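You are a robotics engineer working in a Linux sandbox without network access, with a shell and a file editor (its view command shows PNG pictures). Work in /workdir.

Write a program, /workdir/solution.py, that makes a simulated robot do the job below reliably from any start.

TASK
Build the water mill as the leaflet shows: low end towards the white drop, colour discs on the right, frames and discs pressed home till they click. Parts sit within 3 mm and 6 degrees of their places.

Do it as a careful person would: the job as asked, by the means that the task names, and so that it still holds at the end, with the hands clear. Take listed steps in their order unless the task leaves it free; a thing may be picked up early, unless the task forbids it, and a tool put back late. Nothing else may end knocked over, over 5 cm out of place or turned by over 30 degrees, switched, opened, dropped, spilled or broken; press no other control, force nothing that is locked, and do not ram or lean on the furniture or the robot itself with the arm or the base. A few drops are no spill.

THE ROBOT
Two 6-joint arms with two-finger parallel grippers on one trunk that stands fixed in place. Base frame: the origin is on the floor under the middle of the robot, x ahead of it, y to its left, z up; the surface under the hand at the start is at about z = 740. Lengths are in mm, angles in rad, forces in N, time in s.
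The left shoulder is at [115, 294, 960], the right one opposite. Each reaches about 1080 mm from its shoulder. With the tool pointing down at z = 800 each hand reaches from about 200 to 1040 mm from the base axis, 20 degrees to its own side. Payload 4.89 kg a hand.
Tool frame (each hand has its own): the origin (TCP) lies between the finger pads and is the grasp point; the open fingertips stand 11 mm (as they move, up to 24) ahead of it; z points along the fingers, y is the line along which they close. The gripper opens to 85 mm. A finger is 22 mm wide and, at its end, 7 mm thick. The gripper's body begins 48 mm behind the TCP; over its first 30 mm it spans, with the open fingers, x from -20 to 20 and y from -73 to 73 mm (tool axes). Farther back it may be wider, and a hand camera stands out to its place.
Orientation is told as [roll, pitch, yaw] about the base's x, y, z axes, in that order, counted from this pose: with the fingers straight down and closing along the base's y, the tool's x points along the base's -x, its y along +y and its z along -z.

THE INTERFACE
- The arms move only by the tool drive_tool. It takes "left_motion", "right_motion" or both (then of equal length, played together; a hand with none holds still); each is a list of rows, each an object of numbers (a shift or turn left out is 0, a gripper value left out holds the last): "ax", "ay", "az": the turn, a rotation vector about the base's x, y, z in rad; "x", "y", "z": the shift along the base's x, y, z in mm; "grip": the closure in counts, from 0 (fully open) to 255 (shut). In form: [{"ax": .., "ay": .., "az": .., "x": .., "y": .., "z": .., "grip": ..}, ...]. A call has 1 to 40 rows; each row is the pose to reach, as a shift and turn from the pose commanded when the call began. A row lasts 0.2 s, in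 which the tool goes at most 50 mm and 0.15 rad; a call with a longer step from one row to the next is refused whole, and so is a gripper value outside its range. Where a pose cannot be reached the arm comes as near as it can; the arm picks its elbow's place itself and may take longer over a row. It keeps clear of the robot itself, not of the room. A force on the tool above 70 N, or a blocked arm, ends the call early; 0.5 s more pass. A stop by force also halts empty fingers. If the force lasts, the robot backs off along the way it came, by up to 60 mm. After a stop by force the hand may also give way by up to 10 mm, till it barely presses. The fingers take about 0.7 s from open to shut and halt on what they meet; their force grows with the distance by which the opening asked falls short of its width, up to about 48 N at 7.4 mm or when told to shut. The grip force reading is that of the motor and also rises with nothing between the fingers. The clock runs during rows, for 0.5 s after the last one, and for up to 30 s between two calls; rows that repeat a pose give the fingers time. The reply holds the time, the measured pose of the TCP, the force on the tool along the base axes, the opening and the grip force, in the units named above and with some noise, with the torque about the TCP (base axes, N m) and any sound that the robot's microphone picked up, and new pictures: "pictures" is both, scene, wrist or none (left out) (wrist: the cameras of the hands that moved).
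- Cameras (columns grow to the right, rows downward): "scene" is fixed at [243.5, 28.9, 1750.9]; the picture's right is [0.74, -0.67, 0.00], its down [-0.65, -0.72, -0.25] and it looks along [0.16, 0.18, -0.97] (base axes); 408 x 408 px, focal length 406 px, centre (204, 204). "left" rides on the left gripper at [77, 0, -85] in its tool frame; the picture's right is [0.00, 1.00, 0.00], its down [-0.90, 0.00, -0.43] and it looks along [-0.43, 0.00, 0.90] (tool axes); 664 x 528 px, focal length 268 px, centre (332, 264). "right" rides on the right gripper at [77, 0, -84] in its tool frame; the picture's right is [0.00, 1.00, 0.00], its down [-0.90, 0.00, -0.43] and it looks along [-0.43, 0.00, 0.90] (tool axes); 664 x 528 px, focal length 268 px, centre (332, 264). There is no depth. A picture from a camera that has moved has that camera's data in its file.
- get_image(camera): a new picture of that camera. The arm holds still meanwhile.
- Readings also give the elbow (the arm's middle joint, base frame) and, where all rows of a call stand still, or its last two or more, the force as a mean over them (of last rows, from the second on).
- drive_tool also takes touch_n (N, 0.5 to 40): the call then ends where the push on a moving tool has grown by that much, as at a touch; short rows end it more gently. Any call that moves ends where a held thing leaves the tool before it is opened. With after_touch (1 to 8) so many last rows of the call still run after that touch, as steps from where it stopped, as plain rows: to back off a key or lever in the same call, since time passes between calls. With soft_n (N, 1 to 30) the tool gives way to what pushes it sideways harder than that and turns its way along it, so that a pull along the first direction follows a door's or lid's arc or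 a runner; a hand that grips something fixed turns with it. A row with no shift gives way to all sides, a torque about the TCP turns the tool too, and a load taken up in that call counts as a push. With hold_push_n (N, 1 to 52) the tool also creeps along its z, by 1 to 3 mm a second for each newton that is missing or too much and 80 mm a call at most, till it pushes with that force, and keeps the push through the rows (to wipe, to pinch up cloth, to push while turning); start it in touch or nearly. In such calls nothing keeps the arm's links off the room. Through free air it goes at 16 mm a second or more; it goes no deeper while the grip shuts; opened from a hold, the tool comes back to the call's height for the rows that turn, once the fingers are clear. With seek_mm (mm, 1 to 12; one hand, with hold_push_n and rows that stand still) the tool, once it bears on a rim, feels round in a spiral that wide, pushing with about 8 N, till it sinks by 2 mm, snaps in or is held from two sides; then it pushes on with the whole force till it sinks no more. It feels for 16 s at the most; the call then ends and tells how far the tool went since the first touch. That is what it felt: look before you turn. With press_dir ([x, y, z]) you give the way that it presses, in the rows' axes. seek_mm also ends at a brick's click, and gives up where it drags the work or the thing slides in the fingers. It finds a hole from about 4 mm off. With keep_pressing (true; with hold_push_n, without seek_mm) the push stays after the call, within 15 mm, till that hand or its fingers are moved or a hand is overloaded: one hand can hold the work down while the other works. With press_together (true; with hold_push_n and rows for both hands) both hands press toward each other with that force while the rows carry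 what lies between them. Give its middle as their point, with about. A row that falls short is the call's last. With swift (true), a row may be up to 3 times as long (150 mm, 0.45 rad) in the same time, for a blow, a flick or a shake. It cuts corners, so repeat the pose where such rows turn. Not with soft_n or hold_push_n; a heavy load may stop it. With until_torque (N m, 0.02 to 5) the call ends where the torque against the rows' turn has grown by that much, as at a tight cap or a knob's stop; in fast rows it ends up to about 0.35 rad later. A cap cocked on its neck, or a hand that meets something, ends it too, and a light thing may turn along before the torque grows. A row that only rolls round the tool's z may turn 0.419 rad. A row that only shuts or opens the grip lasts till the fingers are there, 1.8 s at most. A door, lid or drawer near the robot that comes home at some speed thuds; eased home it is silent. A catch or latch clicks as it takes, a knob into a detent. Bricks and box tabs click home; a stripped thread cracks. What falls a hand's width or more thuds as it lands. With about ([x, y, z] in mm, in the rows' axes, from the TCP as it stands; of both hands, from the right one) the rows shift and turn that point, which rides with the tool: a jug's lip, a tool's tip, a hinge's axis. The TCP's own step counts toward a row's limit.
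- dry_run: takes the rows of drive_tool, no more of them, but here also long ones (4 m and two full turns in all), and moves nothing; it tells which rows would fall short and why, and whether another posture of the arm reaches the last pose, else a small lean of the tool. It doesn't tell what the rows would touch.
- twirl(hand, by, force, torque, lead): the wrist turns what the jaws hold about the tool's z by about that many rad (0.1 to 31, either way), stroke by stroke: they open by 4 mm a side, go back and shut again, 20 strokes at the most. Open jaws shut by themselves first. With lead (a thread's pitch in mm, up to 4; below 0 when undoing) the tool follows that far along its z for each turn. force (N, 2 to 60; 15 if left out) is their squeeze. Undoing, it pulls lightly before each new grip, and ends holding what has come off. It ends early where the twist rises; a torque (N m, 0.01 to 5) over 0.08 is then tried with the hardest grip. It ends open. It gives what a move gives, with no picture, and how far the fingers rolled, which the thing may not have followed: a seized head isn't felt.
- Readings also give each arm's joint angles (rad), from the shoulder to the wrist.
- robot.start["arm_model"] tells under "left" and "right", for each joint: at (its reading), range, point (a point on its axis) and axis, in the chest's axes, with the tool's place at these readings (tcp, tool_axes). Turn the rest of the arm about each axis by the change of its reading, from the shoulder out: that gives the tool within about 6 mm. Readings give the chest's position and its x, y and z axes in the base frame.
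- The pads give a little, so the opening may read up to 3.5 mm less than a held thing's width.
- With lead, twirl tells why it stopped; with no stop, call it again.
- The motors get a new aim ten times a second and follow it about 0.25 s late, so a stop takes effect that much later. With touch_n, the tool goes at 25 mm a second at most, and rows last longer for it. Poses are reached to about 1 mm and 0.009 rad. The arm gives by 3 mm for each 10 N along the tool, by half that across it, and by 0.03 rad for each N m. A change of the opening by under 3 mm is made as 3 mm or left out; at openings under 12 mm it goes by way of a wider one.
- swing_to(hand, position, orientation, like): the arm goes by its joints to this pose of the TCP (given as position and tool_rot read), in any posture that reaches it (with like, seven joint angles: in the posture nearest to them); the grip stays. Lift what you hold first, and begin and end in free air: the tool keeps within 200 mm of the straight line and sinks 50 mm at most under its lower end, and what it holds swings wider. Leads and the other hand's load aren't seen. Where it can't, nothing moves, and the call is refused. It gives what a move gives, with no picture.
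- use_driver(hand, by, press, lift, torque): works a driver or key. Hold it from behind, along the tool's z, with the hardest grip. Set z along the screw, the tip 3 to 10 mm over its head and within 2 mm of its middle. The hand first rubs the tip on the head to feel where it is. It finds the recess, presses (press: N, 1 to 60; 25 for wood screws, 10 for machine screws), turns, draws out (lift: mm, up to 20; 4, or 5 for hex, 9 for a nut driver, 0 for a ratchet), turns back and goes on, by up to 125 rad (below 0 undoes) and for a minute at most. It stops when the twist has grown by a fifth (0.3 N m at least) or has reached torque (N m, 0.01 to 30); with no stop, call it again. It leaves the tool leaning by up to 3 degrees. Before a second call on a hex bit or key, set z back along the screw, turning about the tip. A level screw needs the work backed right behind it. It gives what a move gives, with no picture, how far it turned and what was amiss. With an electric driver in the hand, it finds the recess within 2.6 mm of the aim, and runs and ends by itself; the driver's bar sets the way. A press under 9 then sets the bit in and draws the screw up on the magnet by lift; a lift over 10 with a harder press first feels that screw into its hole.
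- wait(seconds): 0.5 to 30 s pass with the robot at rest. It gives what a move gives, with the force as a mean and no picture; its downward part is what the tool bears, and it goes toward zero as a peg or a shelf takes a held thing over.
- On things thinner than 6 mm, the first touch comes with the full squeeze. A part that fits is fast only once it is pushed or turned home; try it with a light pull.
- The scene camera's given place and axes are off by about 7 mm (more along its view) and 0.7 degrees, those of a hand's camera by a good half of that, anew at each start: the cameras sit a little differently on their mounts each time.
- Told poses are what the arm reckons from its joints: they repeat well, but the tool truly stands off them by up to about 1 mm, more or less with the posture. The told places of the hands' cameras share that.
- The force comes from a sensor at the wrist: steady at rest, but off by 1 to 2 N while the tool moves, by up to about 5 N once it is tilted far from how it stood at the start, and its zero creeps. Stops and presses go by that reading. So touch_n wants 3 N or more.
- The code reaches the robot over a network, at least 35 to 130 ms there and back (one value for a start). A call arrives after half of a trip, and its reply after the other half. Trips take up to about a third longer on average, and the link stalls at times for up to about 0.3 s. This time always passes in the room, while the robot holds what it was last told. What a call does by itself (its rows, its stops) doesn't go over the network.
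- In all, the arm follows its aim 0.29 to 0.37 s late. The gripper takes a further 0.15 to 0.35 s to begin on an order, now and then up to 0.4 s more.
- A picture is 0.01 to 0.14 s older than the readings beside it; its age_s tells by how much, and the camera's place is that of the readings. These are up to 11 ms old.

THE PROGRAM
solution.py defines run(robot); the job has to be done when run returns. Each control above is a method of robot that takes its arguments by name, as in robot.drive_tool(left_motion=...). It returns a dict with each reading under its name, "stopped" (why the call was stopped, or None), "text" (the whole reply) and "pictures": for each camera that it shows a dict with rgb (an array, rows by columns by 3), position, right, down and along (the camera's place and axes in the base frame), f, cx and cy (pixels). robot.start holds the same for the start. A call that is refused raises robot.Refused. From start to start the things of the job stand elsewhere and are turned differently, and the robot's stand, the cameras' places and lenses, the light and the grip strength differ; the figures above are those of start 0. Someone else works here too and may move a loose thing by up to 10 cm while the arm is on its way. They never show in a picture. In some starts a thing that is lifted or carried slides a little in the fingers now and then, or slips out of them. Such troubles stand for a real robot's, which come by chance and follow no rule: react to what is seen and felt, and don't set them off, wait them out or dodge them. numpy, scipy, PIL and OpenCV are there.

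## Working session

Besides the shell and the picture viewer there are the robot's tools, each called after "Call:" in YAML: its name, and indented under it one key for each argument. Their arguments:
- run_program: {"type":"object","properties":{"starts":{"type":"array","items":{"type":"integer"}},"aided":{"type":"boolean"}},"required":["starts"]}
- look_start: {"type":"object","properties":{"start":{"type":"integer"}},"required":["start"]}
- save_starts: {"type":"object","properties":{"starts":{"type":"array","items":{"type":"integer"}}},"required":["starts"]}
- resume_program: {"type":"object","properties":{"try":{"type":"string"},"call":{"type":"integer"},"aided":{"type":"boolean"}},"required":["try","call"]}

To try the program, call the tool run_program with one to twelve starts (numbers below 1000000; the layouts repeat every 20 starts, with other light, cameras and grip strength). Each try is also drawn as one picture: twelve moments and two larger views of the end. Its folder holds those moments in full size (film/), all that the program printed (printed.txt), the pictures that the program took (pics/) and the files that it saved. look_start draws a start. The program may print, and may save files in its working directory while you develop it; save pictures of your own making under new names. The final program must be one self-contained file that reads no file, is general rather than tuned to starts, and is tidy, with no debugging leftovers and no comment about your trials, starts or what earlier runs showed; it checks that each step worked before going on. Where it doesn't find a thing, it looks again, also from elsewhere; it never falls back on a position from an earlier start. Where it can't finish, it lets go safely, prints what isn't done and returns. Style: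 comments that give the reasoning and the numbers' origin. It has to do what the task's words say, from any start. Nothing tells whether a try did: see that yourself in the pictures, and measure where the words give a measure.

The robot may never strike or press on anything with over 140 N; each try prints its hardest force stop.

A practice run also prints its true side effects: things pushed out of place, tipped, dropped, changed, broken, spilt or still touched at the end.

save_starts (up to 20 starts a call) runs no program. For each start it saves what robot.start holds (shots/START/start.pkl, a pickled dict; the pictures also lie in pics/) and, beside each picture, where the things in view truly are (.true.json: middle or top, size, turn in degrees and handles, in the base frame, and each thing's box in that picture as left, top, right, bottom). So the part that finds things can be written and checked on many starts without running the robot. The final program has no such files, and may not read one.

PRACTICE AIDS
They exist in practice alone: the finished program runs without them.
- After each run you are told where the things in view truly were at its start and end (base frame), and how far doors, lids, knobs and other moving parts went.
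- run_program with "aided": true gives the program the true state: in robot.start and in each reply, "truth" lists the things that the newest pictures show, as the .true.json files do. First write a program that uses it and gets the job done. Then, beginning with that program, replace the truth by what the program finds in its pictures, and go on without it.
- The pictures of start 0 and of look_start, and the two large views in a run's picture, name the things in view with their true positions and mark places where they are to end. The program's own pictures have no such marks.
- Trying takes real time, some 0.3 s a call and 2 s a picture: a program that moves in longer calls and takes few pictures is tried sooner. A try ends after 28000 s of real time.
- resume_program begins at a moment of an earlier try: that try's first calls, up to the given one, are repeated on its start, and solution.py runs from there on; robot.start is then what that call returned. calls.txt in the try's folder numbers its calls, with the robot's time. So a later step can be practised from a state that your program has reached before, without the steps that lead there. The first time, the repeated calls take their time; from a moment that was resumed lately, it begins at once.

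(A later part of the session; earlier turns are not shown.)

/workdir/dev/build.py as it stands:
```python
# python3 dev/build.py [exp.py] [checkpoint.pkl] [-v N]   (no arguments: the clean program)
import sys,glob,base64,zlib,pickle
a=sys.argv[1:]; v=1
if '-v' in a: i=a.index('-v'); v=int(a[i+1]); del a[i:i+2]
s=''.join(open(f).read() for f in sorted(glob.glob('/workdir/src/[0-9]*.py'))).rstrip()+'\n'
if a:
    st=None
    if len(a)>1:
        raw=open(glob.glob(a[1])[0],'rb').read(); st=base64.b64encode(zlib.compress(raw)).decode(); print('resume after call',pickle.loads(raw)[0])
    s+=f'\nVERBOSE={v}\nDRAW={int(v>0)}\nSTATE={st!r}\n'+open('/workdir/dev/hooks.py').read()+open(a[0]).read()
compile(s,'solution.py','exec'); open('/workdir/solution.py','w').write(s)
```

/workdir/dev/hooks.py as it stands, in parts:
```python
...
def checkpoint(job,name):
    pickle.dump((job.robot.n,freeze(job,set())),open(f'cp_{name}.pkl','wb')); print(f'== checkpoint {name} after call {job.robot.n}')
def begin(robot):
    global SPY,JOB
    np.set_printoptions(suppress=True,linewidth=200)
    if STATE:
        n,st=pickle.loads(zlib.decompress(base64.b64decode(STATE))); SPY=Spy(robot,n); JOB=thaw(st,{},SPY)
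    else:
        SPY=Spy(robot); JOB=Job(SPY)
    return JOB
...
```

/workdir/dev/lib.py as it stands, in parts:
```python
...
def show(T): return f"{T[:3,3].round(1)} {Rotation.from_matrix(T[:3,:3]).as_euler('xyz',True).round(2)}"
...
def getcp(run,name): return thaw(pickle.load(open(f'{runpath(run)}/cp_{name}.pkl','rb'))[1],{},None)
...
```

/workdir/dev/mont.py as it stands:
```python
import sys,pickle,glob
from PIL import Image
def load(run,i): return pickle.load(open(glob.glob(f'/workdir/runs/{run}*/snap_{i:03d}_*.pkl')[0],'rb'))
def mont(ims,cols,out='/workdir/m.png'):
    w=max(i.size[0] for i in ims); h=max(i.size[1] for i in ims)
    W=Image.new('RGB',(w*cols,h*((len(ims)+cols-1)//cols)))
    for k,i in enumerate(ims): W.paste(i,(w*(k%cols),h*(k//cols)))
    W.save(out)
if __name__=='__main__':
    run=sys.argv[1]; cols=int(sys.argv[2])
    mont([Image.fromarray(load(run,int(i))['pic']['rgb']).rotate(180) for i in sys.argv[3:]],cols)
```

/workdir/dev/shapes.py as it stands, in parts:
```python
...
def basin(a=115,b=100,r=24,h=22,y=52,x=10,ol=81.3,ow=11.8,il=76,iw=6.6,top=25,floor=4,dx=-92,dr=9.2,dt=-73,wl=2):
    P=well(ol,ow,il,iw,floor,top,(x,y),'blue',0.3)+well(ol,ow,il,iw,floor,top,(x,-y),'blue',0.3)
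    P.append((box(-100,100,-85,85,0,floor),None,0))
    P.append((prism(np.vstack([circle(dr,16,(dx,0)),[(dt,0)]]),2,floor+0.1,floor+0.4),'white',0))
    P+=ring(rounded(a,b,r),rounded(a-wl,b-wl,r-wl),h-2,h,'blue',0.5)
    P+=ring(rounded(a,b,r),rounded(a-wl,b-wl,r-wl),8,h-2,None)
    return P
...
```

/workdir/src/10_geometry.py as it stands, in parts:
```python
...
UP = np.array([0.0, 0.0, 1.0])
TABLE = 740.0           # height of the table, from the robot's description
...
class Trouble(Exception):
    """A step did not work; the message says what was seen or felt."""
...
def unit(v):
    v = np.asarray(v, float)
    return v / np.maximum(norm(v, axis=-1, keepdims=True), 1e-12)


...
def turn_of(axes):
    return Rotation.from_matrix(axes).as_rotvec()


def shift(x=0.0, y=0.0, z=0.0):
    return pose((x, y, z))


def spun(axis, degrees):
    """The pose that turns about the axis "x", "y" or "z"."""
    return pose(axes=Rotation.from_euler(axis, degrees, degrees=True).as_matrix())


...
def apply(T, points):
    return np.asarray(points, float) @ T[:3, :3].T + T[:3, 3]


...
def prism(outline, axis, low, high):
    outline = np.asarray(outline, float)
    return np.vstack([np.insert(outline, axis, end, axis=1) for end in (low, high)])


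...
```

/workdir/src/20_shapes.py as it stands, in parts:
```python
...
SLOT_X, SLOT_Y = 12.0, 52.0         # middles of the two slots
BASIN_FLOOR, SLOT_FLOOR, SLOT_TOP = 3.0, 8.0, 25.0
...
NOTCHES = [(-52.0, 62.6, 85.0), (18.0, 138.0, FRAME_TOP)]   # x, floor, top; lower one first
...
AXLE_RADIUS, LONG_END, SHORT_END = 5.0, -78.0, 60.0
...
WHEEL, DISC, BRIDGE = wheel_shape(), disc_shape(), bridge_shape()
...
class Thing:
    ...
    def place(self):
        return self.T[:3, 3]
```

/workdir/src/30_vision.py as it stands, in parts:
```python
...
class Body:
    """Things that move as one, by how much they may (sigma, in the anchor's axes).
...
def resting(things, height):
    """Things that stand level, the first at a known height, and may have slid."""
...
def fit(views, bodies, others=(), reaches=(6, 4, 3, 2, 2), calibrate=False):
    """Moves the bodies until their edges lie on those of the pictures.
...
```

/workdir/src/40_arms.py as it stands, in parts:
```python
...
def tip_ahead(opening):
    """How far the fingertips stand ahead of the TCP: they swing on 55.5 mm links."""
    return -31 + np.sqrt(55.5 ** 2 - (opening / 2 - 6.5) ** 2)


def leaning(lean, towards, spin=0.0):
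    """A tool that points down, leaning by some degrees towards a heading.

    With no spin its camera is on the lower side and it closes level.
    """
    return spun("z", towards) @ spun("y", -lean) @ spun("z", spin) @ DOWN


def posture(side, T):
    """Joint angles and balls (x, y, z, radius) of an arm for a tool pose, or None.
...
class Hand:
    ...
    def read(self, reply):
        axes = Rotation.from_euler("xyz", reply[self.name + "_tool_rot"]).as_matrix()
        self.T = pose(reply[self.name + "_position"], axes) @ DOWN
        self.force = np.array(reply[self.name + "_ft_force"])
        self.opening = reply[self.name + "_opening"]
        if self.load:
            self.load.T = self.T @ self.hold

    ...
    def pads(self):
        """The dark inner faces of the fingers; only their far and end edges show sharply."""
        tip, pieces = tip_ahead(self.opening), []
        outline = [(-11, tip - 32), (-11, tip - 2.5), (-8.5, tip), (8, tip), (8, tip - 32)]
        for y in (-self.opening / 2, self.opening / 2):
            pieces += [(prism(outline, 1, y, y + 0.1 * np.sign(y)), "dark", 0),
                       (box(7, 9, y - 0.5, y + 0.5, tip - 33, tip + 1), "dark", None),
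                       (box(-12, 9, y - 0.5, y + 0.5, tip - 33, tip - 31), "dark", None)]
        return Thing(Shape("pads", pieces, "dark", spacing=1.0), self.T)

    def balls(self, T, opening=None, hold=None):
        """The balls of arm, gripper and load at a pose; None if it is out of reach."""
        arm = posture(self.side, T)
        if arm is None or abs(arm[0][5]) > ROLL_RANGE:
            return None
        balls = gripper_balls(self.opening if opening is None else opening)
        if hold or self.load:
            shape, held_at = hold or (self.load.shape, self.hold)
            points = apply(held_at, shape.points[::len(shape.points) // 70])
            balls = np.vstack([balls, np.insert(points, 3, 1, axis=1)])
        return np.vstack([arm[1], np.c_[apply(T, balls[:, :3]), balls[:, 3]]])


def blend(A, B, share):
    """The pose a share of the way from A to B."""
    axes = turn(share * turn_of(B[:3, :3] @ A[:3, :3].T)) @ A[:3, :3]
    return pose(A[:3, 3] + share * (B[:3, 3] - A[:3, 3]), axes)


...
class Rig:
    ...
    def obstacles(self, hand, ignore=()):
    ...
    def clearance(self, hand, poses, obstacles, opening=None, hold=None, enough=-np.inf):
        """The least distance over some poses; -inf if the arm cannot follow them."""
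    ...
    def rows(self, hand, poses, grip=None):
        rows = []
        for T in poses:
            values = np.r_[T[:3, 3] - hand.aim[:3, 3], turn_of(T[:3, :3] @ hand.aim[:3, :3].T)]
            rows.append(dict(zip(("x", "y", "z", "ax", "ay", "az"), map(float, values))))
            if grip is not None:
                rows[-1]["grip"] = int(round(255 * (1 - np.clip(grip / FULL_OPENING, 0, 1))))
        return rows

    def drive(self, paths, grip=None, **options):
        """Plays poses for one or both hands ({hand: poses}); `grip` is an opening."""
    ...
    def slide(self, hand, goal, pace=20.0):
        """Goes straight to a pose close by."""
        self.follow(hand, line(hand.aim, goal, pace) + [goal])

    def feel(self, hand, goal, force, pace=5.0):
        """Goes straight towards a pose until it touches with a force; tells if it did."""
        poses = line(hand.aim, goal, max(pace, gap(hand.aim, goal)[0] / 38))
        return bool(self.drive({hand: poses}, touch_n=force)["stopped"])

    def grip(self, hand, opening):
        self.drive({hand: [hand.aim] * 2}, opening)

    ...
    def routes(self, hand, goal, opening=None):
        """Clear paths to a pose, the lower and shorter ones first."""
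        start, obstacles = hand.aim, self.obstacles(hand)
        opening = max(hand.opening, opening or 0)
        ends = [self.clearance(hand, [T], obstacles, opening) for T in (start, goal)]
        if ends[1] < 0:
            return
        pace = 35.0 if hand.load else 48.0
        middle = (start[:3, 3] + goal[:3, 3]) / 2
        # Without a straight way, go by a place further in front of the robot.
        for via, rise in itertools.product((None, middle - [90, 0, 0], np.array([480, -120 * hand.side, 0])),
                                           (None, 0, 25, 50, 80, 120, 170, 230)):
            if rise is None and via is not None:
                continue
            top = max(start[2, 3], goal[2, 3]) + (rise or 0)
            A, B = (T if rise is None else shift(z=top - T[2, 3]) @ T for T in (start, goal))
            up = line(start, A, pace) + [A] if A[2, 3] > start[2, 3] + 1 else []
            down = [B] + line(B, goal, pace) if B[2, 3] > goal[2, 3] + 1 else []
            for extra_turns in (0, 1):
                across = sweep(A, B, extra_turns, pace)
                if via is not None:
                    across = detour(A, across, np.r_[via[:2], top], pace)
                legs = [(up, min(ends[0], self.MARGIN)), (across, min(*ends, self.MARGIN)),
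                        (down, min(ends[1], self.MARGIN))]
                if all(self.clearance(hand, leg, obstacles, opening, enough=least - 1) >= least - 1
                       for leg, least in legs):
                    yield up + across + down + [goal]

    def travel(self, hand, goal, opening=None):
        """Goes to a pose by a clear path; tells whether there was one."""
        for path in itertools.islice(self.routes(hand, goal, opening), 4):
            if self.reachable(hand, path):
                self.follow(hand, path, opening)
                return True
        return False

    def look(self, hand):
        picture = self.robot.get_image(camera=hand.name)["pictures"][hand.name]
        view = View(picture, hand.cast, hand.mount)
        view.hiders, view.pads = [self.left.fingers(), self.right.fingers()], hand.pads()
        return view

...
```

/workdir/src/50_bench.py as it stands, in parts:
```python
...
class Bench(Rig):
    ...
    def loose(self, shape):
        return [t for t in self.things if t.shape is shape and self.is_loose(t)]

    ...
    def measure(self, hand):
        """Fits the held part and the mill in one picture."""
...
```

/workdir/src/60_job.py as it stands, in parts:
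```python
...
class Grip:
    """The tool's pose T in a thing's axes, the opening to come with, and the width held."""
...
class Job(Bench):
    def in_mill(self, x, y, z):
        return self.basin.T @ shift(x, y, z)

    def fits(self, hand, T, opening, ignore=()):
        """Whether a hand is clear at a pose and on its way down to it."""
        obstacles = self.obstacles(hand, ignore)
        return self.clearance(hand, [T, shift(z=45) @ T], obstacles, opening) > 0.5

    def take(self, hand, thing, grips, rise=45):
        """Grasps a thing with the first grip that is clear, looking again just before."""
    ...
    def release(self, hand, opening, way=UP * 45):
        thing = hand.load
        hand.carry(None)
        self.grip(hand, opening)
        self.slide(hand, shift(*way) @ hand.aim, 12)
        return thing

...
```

```bash
cd /workdir && cat > dev/x4.py <<'E'
def disc_grips():
    return [Grip(apply(shift(z=1) @ spun("z", towards) @ shift(x=2) @ leaning(lean, 0, 180), (11, 0, 0)), leaning(lean, towards, 180), 64, 48)
            for lean in (55, 50) for towards in (90, 60, 120, 30, 150, 0, 180, -30,-150,-60,-120,-90)]
def run(robot):
    j=begin(robot); h=j.left; j.clicks=0
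    x,floor,top=NOTCHES[0]
    disc=min(j.loose(DISC),key=lambda t:t.place[1])
    goal=shift(SLOT_X+x,LONG_END,SLOT_FLOOR+floor+AXLE_RADIUS)@spun('x',90)
    gs=disc_grips()
    print([bool(j.fits(h,disc.T@g.T,g.opening,[disc])) for g in gs])
    print([round(j.clearance(h,[disc.T@g.T],j.obstacles(h,[disc]),g.opening),1) for g in gs])
    g=j.take(h,disc,gs)
    print('grip',gs.index(g))
    goal=min([goal@spun('z',a) for a in range(0,360,15)],key=lambda G:(G@g.T)[2,2])
    j.goal=goal
    checkpoint(j,'held')
    tool=lambda d: j.in_mill(0,d,0)@goal@inv(h.hold)
    print(j.travel(h,shift(z=30)@tool(-20)))
    j.measure(h); print(show(inv(j.basin.T@goal)@disc.T))
    j.slide(h,tool(-10))
    j.measure(h); print(show(inv(j.basin.T@goal)@disc.T))
    j.slide(h,tool(-3))
    j.measure(h); print(show(inv(j.basin.T@goal)@disc.T))
    checkpoint(j,'near')
    for d in range(0,16,3):
        j.feel(h,tool(d),4,1.0)
        j.measure(h); print(d,show(inv(j.basin.T@goal)@disc.T))
        checkpoint(j,f'd{d}')
E
python3 dev/build.py dev/x4.py 'runs/011*/cp_w2.pkl'
```

```text
resume after call 88
```

Call:
resume_program:
  try: "011_start0"
  call: 88

```text
start 0: the program crashed; ended at 154 s after 13 calls; force stops 0; side effects: mill frame2 is still touched; mill disc2 is still touched; picture: runs/012_start0/film.png
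truly, at the start (base frame, mm): mill basin middle [511.0, 165.0, 753.0], turned -91.0 degrees; paddle wheel middle [603.0, -105.0, 787.0], turned 93.0 degrees; paddle wheel middle [503.0, -104.0, 787.0], turned 93.0 degrees; yellow bridge middle [536.0, 365.0, 773.0], turned 4.0 degrees; orange hopper middle [408.0, -29.0, 784.0], turned -91.0 degrees; hopper strainer middle [408.0, -159.0, 763.0], turned -88.0 degrees; side frame middle [529.0, 521.0, 836.0], turned -86.0 degrees; colour disc middle [389.0, 476.0, 753.0], turned -61.0 degrees; side frame middle [532.0, 464.0, 836.0], turned -86.0 degrees; colour disc middle [396.0, 376.0, 753.0], turned -36.0 degrees; frame tray middle [488.0, 426.0, 752.0], turned -86.0 degrees; wheel tray middle [512.0, -96.0, 753.0], turned -91.0 degrees; water mill leaflet middle [824.0, 190.0, 873.0], turned -92.0 degrees
truly, at the end (base frame, mm): mill basin middle [522.0, 111.0, 753.0], turned -81.0 degrees; paddle wheel middle [552.0, 108.0, 891.0], turned 9.0 degrees; paddle wheel middle [484.0, 97.0, 816.0], turned 9.0 degrees; yellow bridge middle [536.0, 365.0, 773.0], turned 4.0 degrees; orange hopper middle [411.0, -73.0, 784.0], turned -85.0 degrees; hopper strainer middle [423.0, -200.0, 763.0], turned -82.0 degrees; side frame middle [542.0, 62.0, 835.0], turned -81.0 degrees; colour disc middle [389.0, 476.0, 753.0], turned -61.0 degrees; side frame middle [526.0, 164.0, 835.0], turned -81.0 degrees; colour disc middle [443.0, 170.0, 803.0], turned -140.0 degrees; wheel tray middle [521.0, -129.0, 753.0], turned -85.0 degrees; frame tray middle [488.0, 426.0, 752.0], turned -86.0 degrees; mini oven door middle [527.0, -561.0, 1053.0], turned to -0.0 degrees (shut 0.0, open 88.0); water mill leaflet middle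 [824.0, 190.0, 873.0], turned -92.0 degrees
truly, parts that move: mini oven door turns from 0 (shut) to 88 (open) degrees: -0 at the start, -0 to -0 on the way, -0 at the end
loat64(-3.2), -inf, np.float64(-24.7), -inf, np.float64(-75.0), np.float64(-75.0)]
#90 t140.9 l 20r g63  p[395.7, 367.7, 812.3] F[1.4, 1.5, 1.2] M[-0.25, 0.09, 0.15] o64.8  
#91 look left
   fit disc sup 1.00 n 88 dx [-0.27 -0.24 -0.02] [-0.01  0.   -3.63] -> [396.6 376.3 745. ] [-0.01  0.   -8.96]
#92 t142.5 l 2r  p[395.0, 367.9, 802.9] F[1.1, 2.6, 0.7] M[-0.29, 0.06, 0.09] o64.8  
#93 t144.9 l 8r {'touch_n': 8} p[394.8, 367.4, 767.7] F[2.2, 1.9, 1.0] M[-0.26, 0.14, 0.21] o64.8  
#94 t147.3 l 2r g255  p[394.8, 367.4, 767.7] F[2.1, 2.0, 1.2] M[-0.27, 0.13, 0.2] o48.0  
#95 t149.1 l 5r  p[394.7, 367.3, 792.5] F[1.6, 2.1, -0.7] M[-0.1, 0.07, 0.14] o48.0  
grip 0
== checkpoint held after call 95
#96 dry left hand would fall short: row 15, 16, 17 (row 15: joint 6 at its end (1 is at the shoulder); short by 3.0 mm and 0.89 rad; another posture of the arm reaches the last pose)
#97 dry left hand would fall short: row 16, 17, 18 (row 16: joint 6 at its end (1 is at the shoulder); short by 2.0 mm and 0.89 rad; another posture of the arm reaches the last pose)
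#98 dry left hand would fall short: row 16, 17, 18, 19 (row 16: joint 6 at its end (1 is at the shoulder); short by 3.0 mm and 0.89 rad; another posture of the arm reaches the last pose)
#99 dry left hand would fall short: row 17, 18, 19, 20 (row 17: joint 6 at its end (1 is at the shoulder); short by 2.0 mm and 0.89 rad; another posture of the arm reaches the last pose)
False
#100 look left
   fit disc sup 0.82 n 69 dx [-1.17 -0.58  1.35] [-0.05 -0.32 -0.29] -> [396.1 376.6 768. ] [-0.32 -0.2  -8.86]
   fit basin sup 0.00 n 0 dx [0. 0. 0.] [0. 0. 0.] -> [515.7 165.2 740. ] [ 0.    0.   -0.93]
[  83.1   47.6 -287.4] [ -90.35   -7.93 -179.8 ]
#101 t154.4 l 20r  p[445.9, 157.8, 814.0] F[1.0, 4.8, 1.6] M[-0.25, 0.14, 0.08] o48.0  
Traceback (most recent call last):
  File "solution.py", line 1423, in run
    j.slide(h,tool(-10))
    ~~~~~~~^^^^^^^^^^^^^
  File "solution.py", line 887, in slide
    self.follow(hand, line(hand.aim, goal, pace) + [goal])
    ~~~~~~~~~~~^^^^^^^^^^^^^^^^^^^^^^^^^^^^^^^^^^^^^^^^^^^
  File "solution.py", line 883, in follow
    raise Trouble(f"the {hand.name} hand fell short: {reply['stopped'] or 'out of reach'}")
<run_path>.Trouble: the left hand fell short: out of reach
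```

```bash
cd /workdir && python3 - <<'E'
p='src/40_arms.py'; s=open(p).read()
s=s.replace('''                if all(self.clearance(hand, leg, obstacles, opening, enough=least - 1) >= least - 1
                       for leg, least in legs):
                    yield up + across + down + [goal]
''','''                path = up + across + down + [goal]
                if hand.can_follow([start] + path) and all(
                        self.clearance(hand, leg, obstacles, opening, enough=least - 1) >= least - 1
                        for leg, least in legs):
                    yield path
''')
s=s.replace('''    def balls(self, T, opening=None, hold=None):''','''    def can_follow(self, poses):
        """Whether no joint jumps along a path, as it would past the end of its range."""
        arms = [posture(self.side, T) for T in poses]
        return None not in arms and np.abs(np.diff([angles for angles, _ in arms], axis=0)).max() < 0.7

    def balls(self, T, opening=None, hold=None):''')
open(p,'w').write(s)
E
cat > dev/x4.py <<'E'
def run(robot):
    j=begin(robot); h=j.left; disc=h.load; goal=j.goal
    tool=lambda d: j.in_mill(0,d,0)@goal@inv(h.hold)
    assert j.travel(h,shift(z=30)@tool(-20))
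    j.measure(h); print(show(inv(j.basin.T@goal)@disc.T))
    j.slide(h,tool(-10))
    j.measure(h); print(show(inv(j.basin.T@goal)@disc.T))
    j.slide(h,tool(-3))
    j.measure(h); print(show(inv(j.basin.T@goal)@disc.T))
    checkpoint(j,'near')
    for d in range(0,16,3):
        j.feel(h,tool(d),4,1.0)
        j.measure(h); print(d,show(inv(j.basin.T@goal)@disc.T))
        checkpoint(j,f'd{d}')
E
python3 dev/build.py dev/x4.py 'runs/012*/cp_held.pkl'
```

```text
resume after call 95
```

Call:
resume_program:
  try: "012_start0"
  call: 95

```text
start 0: the program crashed; ended at 150 s after 4 calls; force stops 0; side effects: mill disc2 is still touched; picture: runs/013_start0/film.png
truly, at the start (base frame, mm): mill basin middle [511.0, 165.0, 753.0], turned -91.0 degrees; paddle wheel middle [603.0, -105.0, 787.0], turned 93.0 degrees; paddle wheel middle [503.0, -104.0, 787.0], turned 93.0 degrees; yellow bridge middle [536.0, 365.0, 773.0], turned 4.0 degrees; orange hopper middle [408.0, -29.0, 784.0], turned -91.0 degrees; hopper strainer middle [408.0, -159.0, 763.0], turned -88.0 degrees; side frame middle [529.0, 521.0, 836.0], turned -86.0 degrees; colour disc middle [389.0, 476.0, 753.0], turned -61.0 degrees; side frame middle [532.0, 464.0, 836.0], turned -86.0 degrees; colour disc middle [396.0, 376.0, 753.0], turned -36.0 degrees; frame tray middle [488.0, 426.0, 752.0], turned -86.0 degrees; wheel tray middle [512.0, -96.0, 753.0], turned -91.0 degrees; water mill leaflet middle [824.0, 190.0, 873.0], turned -92.0 degrees
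truly, at the end (base frame, mm): mill basin middle [514.0, 164.0, 753.0], turned -91.0 degrees; paddle wheel middle [544.0, 156.0, 891.0], turned -1.0 degrees; paddle wheel middle [473.0, 157.0, 816.0], turned -1.0 degrees; yellow bridge middle [536.0, 365.0, 773.0], turned 4.0 degrees; orange hopper middle [408.0, -29.0, 784.0], turned -91.0 degrees; hopper strainer middle [408.0, -159.0, 763.0], turned -88.0 degrees; side frame middle [525.0, 112.0, 835.0], turned -91.0 degrees; colour disc middle [389.0, 476.0, 753.0], turned -61.0 degrees; side frame middle [527.0, 216.0, 835.0], turned -91.0 degrees; colour disc middle [395.0, 376.0, 778.0], turned -36.0 degrees; frame tray middle [488.0, 426.0, 752.0], turned -86.0 degrees; mini oven door middle [527.0, -561.0, 1053.0], turned to -0.0 degrees (shut 0.0, open 88.0)
truly, parts that move: mini oven door turns from 0 (shut) to 88 (open) degrees: -0 at the start, -0 to -0 on the way, -0 at the end
#96 dry left hand would fall short: row 15, 16, 17 (row 15: joint 6 at its end (1 is at the shoulder); short by 3.0 mm and 0.89 rad; another posture of the arm reaches the last pose)
#97 dry left hand would fall short: row 16, 17, 18 (row 16: joint 6 at its end (1 is at the shoulder); short by 2.0 mm and 0.89 rad; another posture of the arm reaches the last pose)
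#98 dry left hand would fall short: row 16, 17, 18, 19 (row 16: joint 6 at its end (1 is at the shoulder); short by 3.0 mm and 0.89 rad; another posture of the arm reaches the last pose)
#99 dry left hand would fall short: row 17, 18, 19, 20 (row 17: joint 6 at its end (1 is at the shoulder); short by 2.0 mm and 0.89 rad; another posture of the arm reaches the last pose)
Traceback (most recent call last):
  File "solution.py", line 1414, in run
    assert j.travel(h,shift(z=30)@tool(-20))
           ~~~~~~~~^^^^^^^^^^^^^^^^^^^^^^^^^
AssertionError
```

```bash
cd /workdir && cat > /tmp/a.py <<'E'
exec(open('/workdir/dev/lib.py').read())
j=getcp(12,'held'); h=j.left; goal=j.goal
tool=lambda d: j.in_mill(0,d,0)@goal@inv(h.hold)
G=shift(z=30)@tool(-20)
print(show(h.aim),show(G))
for k,p in enumerate(itertools.islice(j.routes(h,G),6)):
    print(len(p))
    if k==0:
        for T in [h.aim]+p: print(posture(-1,T)[0].round(2),T[:3,3].round())
st=pickle.load(open('/workdir/shots/0/start.pkl','rb'))
print(st['arm_model']['left'])
E
python3 /tmp/a.py
```

```text
[395.  367.1 792.5] [-179.98  -54.91   81.05] [474.1  45.1 854.2] [-179.84   35.29  -90.84]
33
[ 0.34  0.47  2.47  2.68  2.51 -1.26] [395. 367. 793.]
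[ 0.34  0.36  2.46  2.58  2.51 -1.26] [395. 367. 820.]
[ 0.34  0.27  2.45  2.47  2.51 -1.26] [395. 367. 848.]
[ 0.34  0.18  2.44  2.36  2.51 -1.26] [395. 367. 876.]
[ 0.34  0.09  2.41  2.26  2.51 -1.26] [395. 367. 904.]
[ 0.34  0.09  2.41  2.26  2.51 -1.26] [395. 367. 904.]
[ 0.36  0.1   2.38  2.2   2.49 -1.09] [398. 354. 904.]
[ 0.38  0.11  2.34  2.15  2.46 -0.92] [402. 340. 904.]
[ 0.41  0.13  2.31  2.11  2.44 -0.76] [405. 327. 904.]
[ 0.43  0.14  2.27  2.07  2.42 -0.59] [408. 313. 904.]
[ 0.45  0.16  2.24  2.03  2.4  -0.43] [411. 300. 904.]
[ 0.47  0.17  2.2   2.    2.38 -0.28] [415. 287. 904.]
[ 0.49  0.19  2.17  1.97  2.36 -0.12] [418. 273. 904.]
[0.5  0.21 2.13 1.94 2.34 0.03] [421. 260. 904.]
[0.52 0.22 2.1  1.92 2.32 0.18] [425. 246. 904.]
[0.53 0.24 2.06 1.89 2.3  0.33] [428. 233. 904.]
[0.55 0.26 2.03 1.87 2.28 0.48] [431. 220. 904.]
[0.56 0.28 1.99 1.85 2.26 0.63] [435. 206. 904.]
[0.58 0.3  1.96 1.83 2.24 0.78] [438. 193. 904.]
[0.59 0.32 1.92 1.81 2.22 0.92] [441. 179. 904.]
[0.6  0.33 1.89 1.79 2.2  1.07] [444. 166. 904.]
[0.61 0.35 1.85 1.78 2.18 1.21] [448. 152. 904.]
[0.62 0.37 1.82 1.76 2.16 1.36] [451. 139. 904.]
[0.64 0.39 1.78 1.75 2.14 1.5 ] [454. 126. 904.]
[0.65 0.41 1.74 1.73 2.13 1.64] [458. 112. 904.]
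[0.66 0.43 1.71 1.71 2.11 1.78] [461.  99. 904.]
[0.67 0.45 1.67 1.7  2.09 1.92] [464.  85. 904.]
[0.67 0.47 1.63 1.68 2.07 2.07] [468.  72. 904.]
[0.68 0.49 1.59 1.67 2.06 2.21] [471.  58. 904.]
[0.69 0.52 1.56 1.66 2.04 2.35] [474.  45. 904.]
[0.69 0.52 1.56 1.66 2.04 2.35] [474.  45. 904.]
[0.69 0.55 1.58 1.71 2.04 2.35] [474.  45. 879.]
[0.69 0.58 1.6  1.76 2.04 2.35] [474.  45. 854.]
[0.69 0.58 1.6  1.76 2.04 2.35] [474.  45. 854.]
35
37
39
43
31
{'at': [-0.41225, -0.18151, 0.0, 2.16543, 1.98601, 1.57324, -0.41172], 'range': [[-2.96706, 2.96706], [-1.65806, 1.95477], [0.0, 0.0], [0.03491, 2.86234], [-1.15192, 4.76475], [-2.96706, 2.96706], [-3.05433, 3.05433]], 'point': [[60.0, 420.0, 0.0], [115.3, 293.6, 0.0], [115.3, 293.6, 0.0], [-7.5, 382.8, 418.0], [321.4, 526.7, 260.7], [372.3, 410.3, 260.7], [464.1, 450.7, 160.9]], 'axis': [[0.0, 0.0, -1.0], [-0.4007, 0.9162, 0.0], [0.0, 0.0, 0.0], [-0.4007, 0.9162, 0.0], [0.4007, -0.9162, 0.0], [0.9162, 0.4007, 0.0023], [-0.0011, -0.0031, 1.0]], 'slides': [False, False, False, False, False, False, False], 'tcp': [464.2, 451.2, 18.9], 'tool_axes': [[-1.0, -0.0006, -0.0011], [-0.0006, 1.0, 0.0031], [0.0011, 0.0031, -1.0]]}
```

```bash
cd /workdir && python3 - <<'E'
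p='src/40_arms.py'; s=open(p).read()
s=s.replace('''        rows = []
        for T in poses:
            values = np.r_[T[:3, 3] - hand.aim[:3, 3], turn_of(T[:3, :3] @ hand.aim[:3, :3].T)]
''','''        rows, turned = [], np.zeros(3)
        for T in poses:
            # Past half a turn, the rotation vector has to go on growing rather than flip.
            short = turn_of(T[:3, :3] @ hand.aim[:3, :3].T)
            turned = min(short, short - 2 * np.pi * unit(short), key=lambda v: norm(v - turned))
            values = np.r_[T[:3, 3] - hand.aim[:3, 3], turned]
''')
open(p,'w').write(s)
E
python3 dev/build.py dev/x4.py 'runs/012*/cp_held.pkl'
```

```text
resume after call 95
```

Call:
resume_program:
  try: "012_start0"
  call: 95

```text
start 0: the program ran to its end; ended at 173 s after 20 calls; force stops 0; side effects: mill disc2 is still touched; picture: runs/014_start0/film.png
truly, at the start (base frame, mm): mill basin middle [511.0, 165.0, 753.0], turned -91.0 degrees; paddle wheel middle [603.0, -105.0, 787.0], turned 93.0 degrees; paddle wheel middle [503.0, -104.0, 787.0], turned 93.0 degrees; yellow bridge middle [536.0, 365.0, 773.0], turned 4.0 degrees; orange hopper middle [408.0, -29.0, 784.0], turned -91.0 degrees; hopper strainer middle [408.0, -159.0, 763.0], turned -88.0 degrees; side frame middle [529.0, 521.0, 836.0], turned -86.0 degrees; colour disc middle [389.0, 476.0, 753.0], turned -61.0 degrees; side frame middle [532.0, 464.0, 836.0], turned -86.0 degrees; colour disc middle [396.0, 376.0, 753.0], turned -36.0 degrees; frame tray middle [488.0, 426.0, 752.0], turned -86.0 degrees; wheel tray middle [512.0, -96.0, 753.0], turned -91.0 degrees; water mill leaflet middle [824.0, 190.0, 873.0], turned -92.0 degrees
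truly, at the end (base frame, mm): mill basin middle [514.0, 165.0, 753.0], turned -91.0 degrees; paddle wheel middle [543.0, 157.0, 891.0], turned -1.0 degrees; paddle wheel middle [474.0, 159.0, 816.0], turned -1.0 degrees; yellow bridge middle [536.0, 365.0, 773.0], turned 4.0 degrees; orange hopper middle [408.0, -29.0, 784.0], turned -91.0 degrees; hopper strainer middle [408.0, -159.0, 763.0], turned -88.0 degrees; side frame middle [525.0, 113.0, 835.0], turned -91.0 degrees; side frame middle [527.0, 217.0, 835.0], turned -91.0 degrees; colour disc middle [473.0, 93.0, 816.0], turned 178.0 degrees; wheel tray middle [512.0, -96.0, 753.0], turned -91.0 degrees; mini oven door middle [527.0, -561.0, 1053.0], turned to -0.0 degrees (shut 0.0, open 88.0); water mill leaflet middle [824.0, 190.0, 873.0], turned -92.0 degrees; frame tray middle [488.0, 426.0, 752.0], turned -86.0 degrees
truly, parts that move: mini oven door turns from 0 (shut) to 88 (open) degrees: -0 at the start, -0 to -0 on the way, -0 at the end
er call 103
#104 t163.2 l 3r {'touch_n': 4} p[473.6, 64.2, 825.1] F[1.4, 1.6, 0.6] M[-0.26, 0.13, 0.11] o48.0  
#105 look left
   fit disc sup 0.72 n 60 dx [ 0.2  -0.22 -0.26] [0.07 0.06 0.02] -> [474.7  87.5 815.3] [-90.07   0.39 179.04]
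   fit basin sup 0.87 n 348 dx [ 0.15 -0.23  0.28] [-0.01 -0.35 -0.03] -> [515.9 165.4 740.3] [-0.01 -0.35 -0.98]
0 [-0.5  0.4  0.6] [-0.09 -0.02  0.04]
== checkpoint d0 after call 105
#106 t165.2 l 4r {'touch_n': 4} p[472.9, 67.6, 825.1] F[0.7, 1.1, 0.7] M[-0.2, 0.04, 0.05] o48.0  
#107 look left
   fit disc sup 0.74 n 62 dx [ 0.12 -0.02  0.1 ] [-0.1  -0.06 -0.16] -> [473.9  90.9 815.2] [-90.13   0.4  179.23]
   fit basin sup 0.88 n 345 dx [ 0.14 -0.07  0.3 ] [-0.07 -0.34 -0.02] -> [516.  165.4 740.3] [-0.07 -0.34 -1.  ]
3 [ 0.4  0.6 -2.7] [-0.2  -0.23  0.06]
== checkpoint d3 after call 107
#108 t167.3 l 4r {'touch_n': 4} p[473.3, 71.0, 825.8] F[1.1, 1.0, 0.9] M[-0.21, 0.1, 0.09] o48.0  
#109 look left
   fit disc sup 0.78 n 64 dx [ 0.04  0.19 -0.04] [-0.12  0.06 -0.1 ] -> [474.   94.2 815.8] [-90.07   0.35 179.38]
   fit basin sup 0.89 n 349 dx [-0.23  0.14  0.33] [ 0.02 -0.34  0.09] -> [515.8 165.5 740.3] [ 0.02 -0.34 -0.92]
6 [ 0.2 -0.2 -6.1] [-0.05 -0.29  0.02]
== checkpoint d6 after call 109
#110 t169.3 l 3r {'touch_n': 4} p[473.1, 73.6, 825.7] F[0.8, 1.8, 1.0] M[-0.3, 0.07, 0.07] o48.0  
#111 look left
   fit disc sup 0.75 n 63 dx [ 0.05 -0.14  0.33] [ 0.06 -0.04  0.03] -> [474.   97.  815.4] [-90.1    0.38 179.31]
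   fit basin sup 0.88 n 341 dx [ 0.06 -0.01  0.15] [ 0.07 -0.34 -0.  ] -> [515.9 165.5 740.1] [ 0.07 -0.34 -0.92]
9 [ 0.3 -0.  -8.9] [-0.04 -0.24  0.04]
== checkpoint d9 after call 111
#112 t171.1 l 3r {'touch_n': 4} p[473.2, 76.7, 825.6] F[1.0, 1.4, 0.8] M[-0.24, 0.1, 0.08] o48.0  
#113 look left
   fit disc sup 0.75 n 63 dx [-0.24  0.01 -0.36] [0.03 0.05 0.06] -> [474.1 100.1 815.8] [-90.06   0.38 179.25]
   fit basin sup 0.91 n 353 dx [-0.11 -0.11  0.39] [-0.06 -0.31  0.03] -> [515.8 165.4 740.4] [-0.06 -0.31 -0.89]
12 [  0.2   0.1 -12. ] [-0.12 -0.14  0.07]
== checkpoint d12 after call 113
#114 t173.2 l 4r {'touch_n': 4} p[473.5, 79.0, 825.7] F[0.4, -0.6, 0.8] M[-0.17, 0.02, 0.03] o48.0  
#115 look left
   fit disc sup 0.78 n 64 dx [0.22 0.24 0.08] [-0.09 -0.11 -0.05] -> [474.2 102.3 815.7] [-90.17   0.33 179.23]
   fit basin sup 0.90 n 354 dx [-0.04  1.04  0.24] [-0.03 -0.34 -0.28] -> [515.7 166.4 740.2] [-0.02 -0.34 -1.17]
15 [ -0.2  -0.1 -13. ] [-0.19 -0.39 -0.01]
== checkpoint d15 after call 115
```

```bash
cd /workdir && ls runs runs/014_start0 | head -60 && cut -c1-200 runs/014_start0/printed.txt | head -24
```

```text
runs:
002_start0
003_start0
004_start0
005_start0
006_start0
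007_start0
008_start0
009_start0
010_start0
011_start0
012_start0
013_start0
014_start0

runs/014_start0:
calls.txt
cp_d0.pkl
cp_d12.pkl
cp_d15.pkl
cp_d3.pkl
cp_d6.pkl
cp_d9.pkl
cp_near.pkl
film
film.png
fit_099.jpg
fit_101.jpg
fit_103.jpg
fit_105.jpg
fit_107.jpg
fit_109.jpg
fit_111.jpg
fit_113.jpg
fit_115.jpg
pics
printed.txt
solution.py
view_099.pkl
view_101.pkl
view_103.pkl
view_105.pkl
view_107.pkl
view_109.pkl
view_111.pkl
view_113.pkl
view_115.pkl
#97 t154.1 l 20r  p[444.2, 166.0, 904.4] F[1.3, 1.9, 0.7] M[-0.28, 0.11, 0.11] o48.0  
#98 t157.5 l 13r  p[473.9, 44.8, 853.7] F[0.9, 1.9, 0.9] M[-0.3, 0.07, 0.08] o48.0  
#99 look left
   fit disc sup 0.67 n 56 dx [-0.84 -0.56  1.38] [ 0.18 -0.54  0.06] -> [474.5  69.1 844.2] [-90.62   0.14 178.88]
   fit basin sup 0.81 n 380 dx [0.19 0.14 0.08] [-0.07 -0.34 -0.17] -> [515.9 165.4 740.1] [-0.07 -0.34 -1.1 ]
[ -1.1 -28.6  19.2] [-0.69  0.02 -0.2 ]
#100 t159.5 l 3r  p[473.1, 53.9, 825.1] F[1.6, 1.7, 0.8] M[-0.26, 0.16, 0.14] o48.0  
#101 look left
   fit disc sup 0.77 n 63 dx [ 0.95 -0.21 -0.3 ] [ 0.06 -1.62 -0.  ] -> [473.9  77.4 815.7] [-91.55   0.18 178.96]
   fit basin sup 0.87 n 341 dx [-0.22 -0.    0.18] [-0.06 -0.36  0.05] -> [515.7 165.4 740.2] [-0.06 -0.36 -1.05]
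[-0.3 -0.1 10.8] [-1.61 -0.01 -0.17]
#102 t161.3 l 2r  p[473.2, 61.8, 825.3] F[0.9, 0.5, 0.8] M[-0.15, 0.08, 0.08] o48.0  
#103 look left
   fit disc sup 0.76 n 62 dx [-0.37 -0.04  0.18] [-0.05  0.05 -0.09] -> [474.   85.4 815.4] [-90.13   0.34 179.09]
   fit basin sup 0.83 n 331 dx [0.06 0.31 0.19] [ 0.01 -0.32  0.1 ] -> [515.8 165.7 740.2] [ 0.01 -0.32 -0.95]
[-0.   0.2  2.9] [-0.12 -0.04  0.02]
== checkpoint near after call 103
#104 t163.2 l 3r {'touch_n': 4} p[473.6, 64.2, 825.1] F[1.4, 1.6, 0.6] M[-0.26, 0.13, 0.11] o48.0  
#105 look left
   fit disc sup 0.72 n 60 dx [ 0.2  -0.22 -0.26] [0.07 0.06 0.02] -> [474.7  87.5 815.3] [-90.07   0.39 179.04]
   fit basin sup 0.87 n 348 dx [ 0.15 -0.23  0.28] [-0.01 -0.35 -0.03] -> [515.9 165.4 740.3] [-0.01 -0.35 -0.98]
0 [-0.5  0.4  0.6] [-0.09 -0.02  0.04]
== checkpoint d0 after call 105
#106 t165.2 l 4r {'touch_n': 4} p[472.9, 67.6, 825.1] F[0.7, 1.1, 0.7] M[-0.2, 0.04, 0.05] o48.0  
```

View /workdir/runs/014_start0/fit_115.jpg

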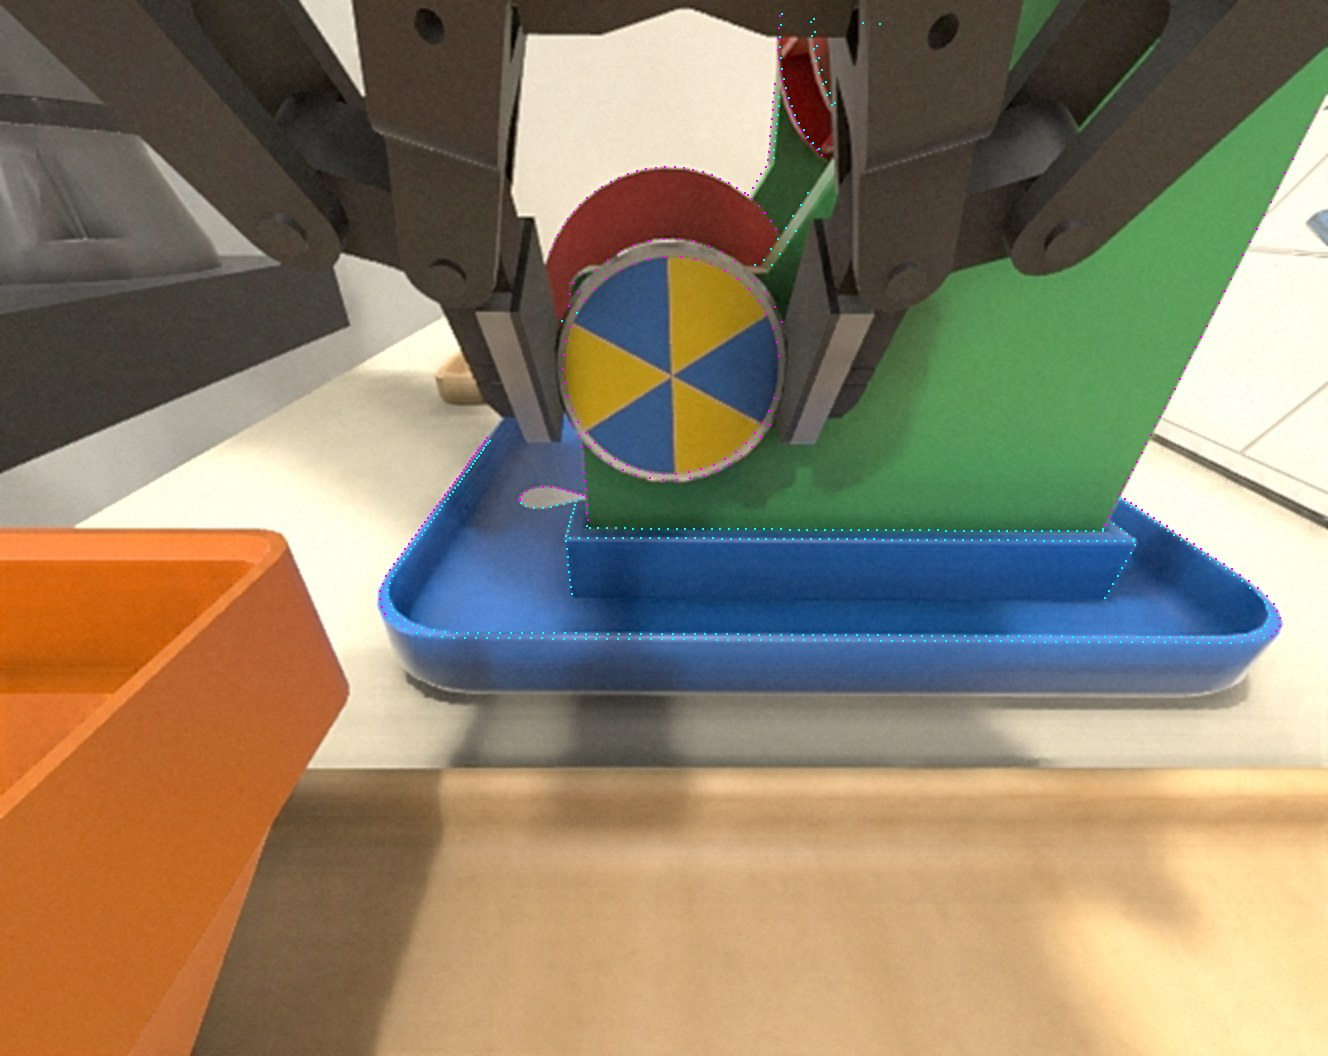

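```bash
cd /workdir
cat > dev/x5.py <<'E'
def poke(point,way,lean,spin):
    axes=leaning(lean,np.degrees(np.arctan2(way[1],way[0])),spin)
    tip=tip_ahead(0)
    corners=apply(axes,[(x,y,tip) for x in(-11,11) for y in(-7,7)])
    front=corners[np.argsort(-corners@way)[:2]].mean(0)
    return shift(*point-front)@axes
def give(T,F):
    z=T[:3,2]; return 0.18*F+0.15*(F@z)*z
def run(robot):
    j=begin(robot); h=j.left; disc=h.load; goal=j.goal
    way=j.basin.T[:3,1]
    j.release(h,60,-way*22+UP*15)
    v=j.look(h); b=Body([disc],disc.T,(3,3,3,.1,.1,.01)); fit([v],[b,resting(j.mill,TABLE)],j.things)
    print(show(inv(j.basin.T@goal)@disc.T))
    c=goal[:3,3]
    pts={j.left:(apply(j.basin.T,[c[0],SHORT_END+1,c[2]]),-way),j.right:(apply(j.basin.T,[c[0],LONG_END-4,c[2]]),way)}
    at={}
    for hand,(p,w) in pts.items():
        for lean,spin in itertools.product((45,55,35),(0,180)):
            T=poke(p,w,lean,spin); pre=shift(*-w*15)@T
            cl=j.clearance(hand,[pre],j.obstacles(hand),0); print(hand.name,lean,spin,cl)
            if cl>5:
                j.grip(hand,0)
                if j.travel(hand,pre): at[hand]=T; break
        else: raise Trouble('no')
        j.look(hand)
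    checkpoint(j,'ready')
    def go(F,back=0):
        paths={}
        for hand,(p,w) in pts.items():
            G=shift(*give(at[hand],w*F)-w*back)@at[hand]
            paths[hand]=[blend(hand.aim,G,t) for t in np.linspace(0,1,6)[1:]]+[G]*2
        return j.drive(paths)
    go(0,4); go(0)
    for F in (8,16,24,32,40,48,56):
        go(F)
        if j.clicks or norm(h.force)>50: break
    go(0); go(0,15)
    j.look(j.right); j.measure
    checkpoint(j,'pressed')
E
python3 dev/build.py dev/x5.py 'runs/014*/cp_d12.pkl'
```

```text
resume after call 113
```

Call:
resume_program:
  try: "014_start0"
  call: 113

```text
start 0: the program crashed; ended at 185 s after 8 calls; force stops 0; side effects: none; picture: runs/015_start0/film.png
truly, at the start (base frame, mm): mill basin middle [511.0, 165.0, 753.0], turned -91.0 degrees; paddle wheel middle [603.0, -105.0, 787.0], turned 93.0 degrees; paddle wheel middle [503.0, -104.0, 787.0], turned 93.0 degrees; yellow bridge middle [536.0, 365.0, 773.0], turned 4.0 degrees; orange hopper middle [408.0, -29.0, 784.0], turned -91.0 degrees; hopper strainer middle [408.0, -159.0, 763.0], turned -88.0 degrees; side frame middle [529.0, 521.0, 836.0], turned -86.0 degrees; colour disc middle [389.0, 476.0, 753.0], turned -61.0 degrees; side frame middle [532.0, 464.0, 836.0], turned -86.0 degrees; colour disc middle [396.0, 376.0, 753.0], turned -36.0 degrees; frame tray middle [488.0, 426.0, 752.0], turned -86.0 degrees; wheel tray middle [512.0, -96.0, 753.0], turned -91.0 degrees; water mill leaflet middle [824.0, 190.0, 873.0], turned -92.0 degrees
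truly, at the end (base frame, mm): mill basin middle [514.0, 164.0, 753.0], turned -91.0 degrees; paddle wheel middle [544.0, 156.0, 891.0], turned -1.0 degrees; paddle wheel middle [474.0, 158.0, 816.0], turned -1.0 degrees; yellow bridge middle [536.0, 365.0, 773.0], turned 4.0 degrees; orange hopper middle [408.0, -29.0, 784.0], turned -91.0 degrees; hopper strainer middle [408.0, -159.0, 763.0], turned -88.0 degrees; side frame middle [525.0, 112.0, 835.0], turned -91.0 degrees; colour disc middle [389.0, 476.0, 753.0], turned -61.0 degrees; side frame middle [527.0, 216.0, 835.0], turned -91.0 degrees; colour disc middle [473.0, 91.0, 816.0], turned 179.0 degrees; frame tray middle [488.0, 426.0, 752.0], turned -86.0 degrees; mini oven door middle [527.0, -561.0, 1053.0], turned to -0.0 degrees (shut 0.0, open 88.0); water mill leaflet middle [824.0, 190.0, 873.0], turned -92.0 degrees; wheel tray middle [512.0, -96.0, 753.0], turned -91.0 degrees
truly, parts that move: mini oven door turns from 0 (shut) to 88 (open) degrees: -0 at the start, -0 to -0 on the way, -0 at the end
 356, in scipy.spatial._qhull._Qhull.__init__
scipy.spatial._qhull.QhullError: QH6154 Qhull precision error: Initial simplex is flat (facet 1 is coplanar with the interior point)

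While executing:  | qhull i Qt
Options selected for Qhull 2020.2.r 2020/08/31:
  run-id 766079792  incidence  Qtriangulate  _pre-merge  _zero-centrum
  _max-width 32  Error-roundoff 2.9e-14  _one-merge 2e-13  _near-inside 1e-12
  Visible-distance 5.8e-14  U-max-coplanar 5.8e-14  Width-outside 1.2e-13
  _wide-facet 3.5e-13  _maxoutside 2.3e-13

The input to qhull appears to be less than 3 dimensional, or a
computation has overflowed.

Qhull could not construct a clearly convex simplex from points:
- p1(v4):   -11    -0    22
- p2(v3):  -8.5    -0    24
- p3(v2):     8    -0    24
- p0(v1):   -11    -0  -7.9

The center point is coplanar with a facet, or a vertex is coplanar
with a neighboring facet.  The maximum round off error for
computing distances is 2.9e-14.  The center point, facets and distances
to the center point are as follows:

center point   -5.625        0    15.49

facet p2 p3 p0 distance=   -0
facet p1 p3 p0 distance=    0
facet p1 p2 p0 distance=    0
facet p1 p2 p3 distance=    0

These points either have a maximum or minimum x-coordinate, or
they maximize the determinant for k coordinates.  Trial points
are first selected from points that maximize a coordinate.

The min and max coordinates for each dimension are:
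  0:       -11         8  difference=   19
  1:        -0        -0  difference=    0
  2:    -7.882     24.12  difference=   32

If the input should be full dimensional, you have several options that
may determine an initial simplex:
  - use 'QJ'  to joggle the input and make it full dimensional
  - use 'QbB' to scale the points to the unit cube
  - use 'QR0' to randomly rotate the input for different maximum points
  - use 'Qs'  to search all points for the initial simplex
  - use 'En'  to specify a maximum roundoff error less than 2.9e-14.
  - trace execution with 'T3' to see the determinant for each point.

If the input is lower dimensional:
  - use 'QJ' to joggle the input and make it full dimensional
  - use 'Qbk:0Bk:0' to delete coordinate k from the input.  You should
    pick the coordinate with the least range.  The hull will have the
    correct topology.
  - determine the flat containing the points, rotate the points
    into a coordinate plane, and delete the other coordinates.
  - add one or more points to make the input full dimensional.
```

```bash
cd /workdir && python3 - <<'E'
p='src/40_arms.py'; s=open(p).read()
s=s.replace('''        for y in (-self.opening / 2, self.opening / 2):
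            pieces += [(prism(outline, 1, y, y + 0.1 * np.sign(y)), "dark", 0),''','''        for side in (-1, 1):
            y = side * self.opening / 2
            pieces += [(prism(outline, 1, y, y + 0.1 * side), "dark", 0),''')
open(p,'w').write(s)
p='dev/hooks.py'; s=open(p).read()
s+='''
import traceback
def guarded(f):
    def run(robot):
        try: f(robot)
        except Exception as e: print(''.join(traceback.format_exception(e)[-4:])[:900])
    return run
'''
open(p,'w').write(s)
p='dev/build.py'; s=open(p).read()
s=s.replace("+open(a[0]).read()","+open(a[0]).read()+'\\nrun=guarded(run)\\n'")
open(p,'w').write(s)
E
python3 dev/build.py dev/x5.py 'runs/014*/cp_d12.pkl'
```

```text
resume after call 113
```

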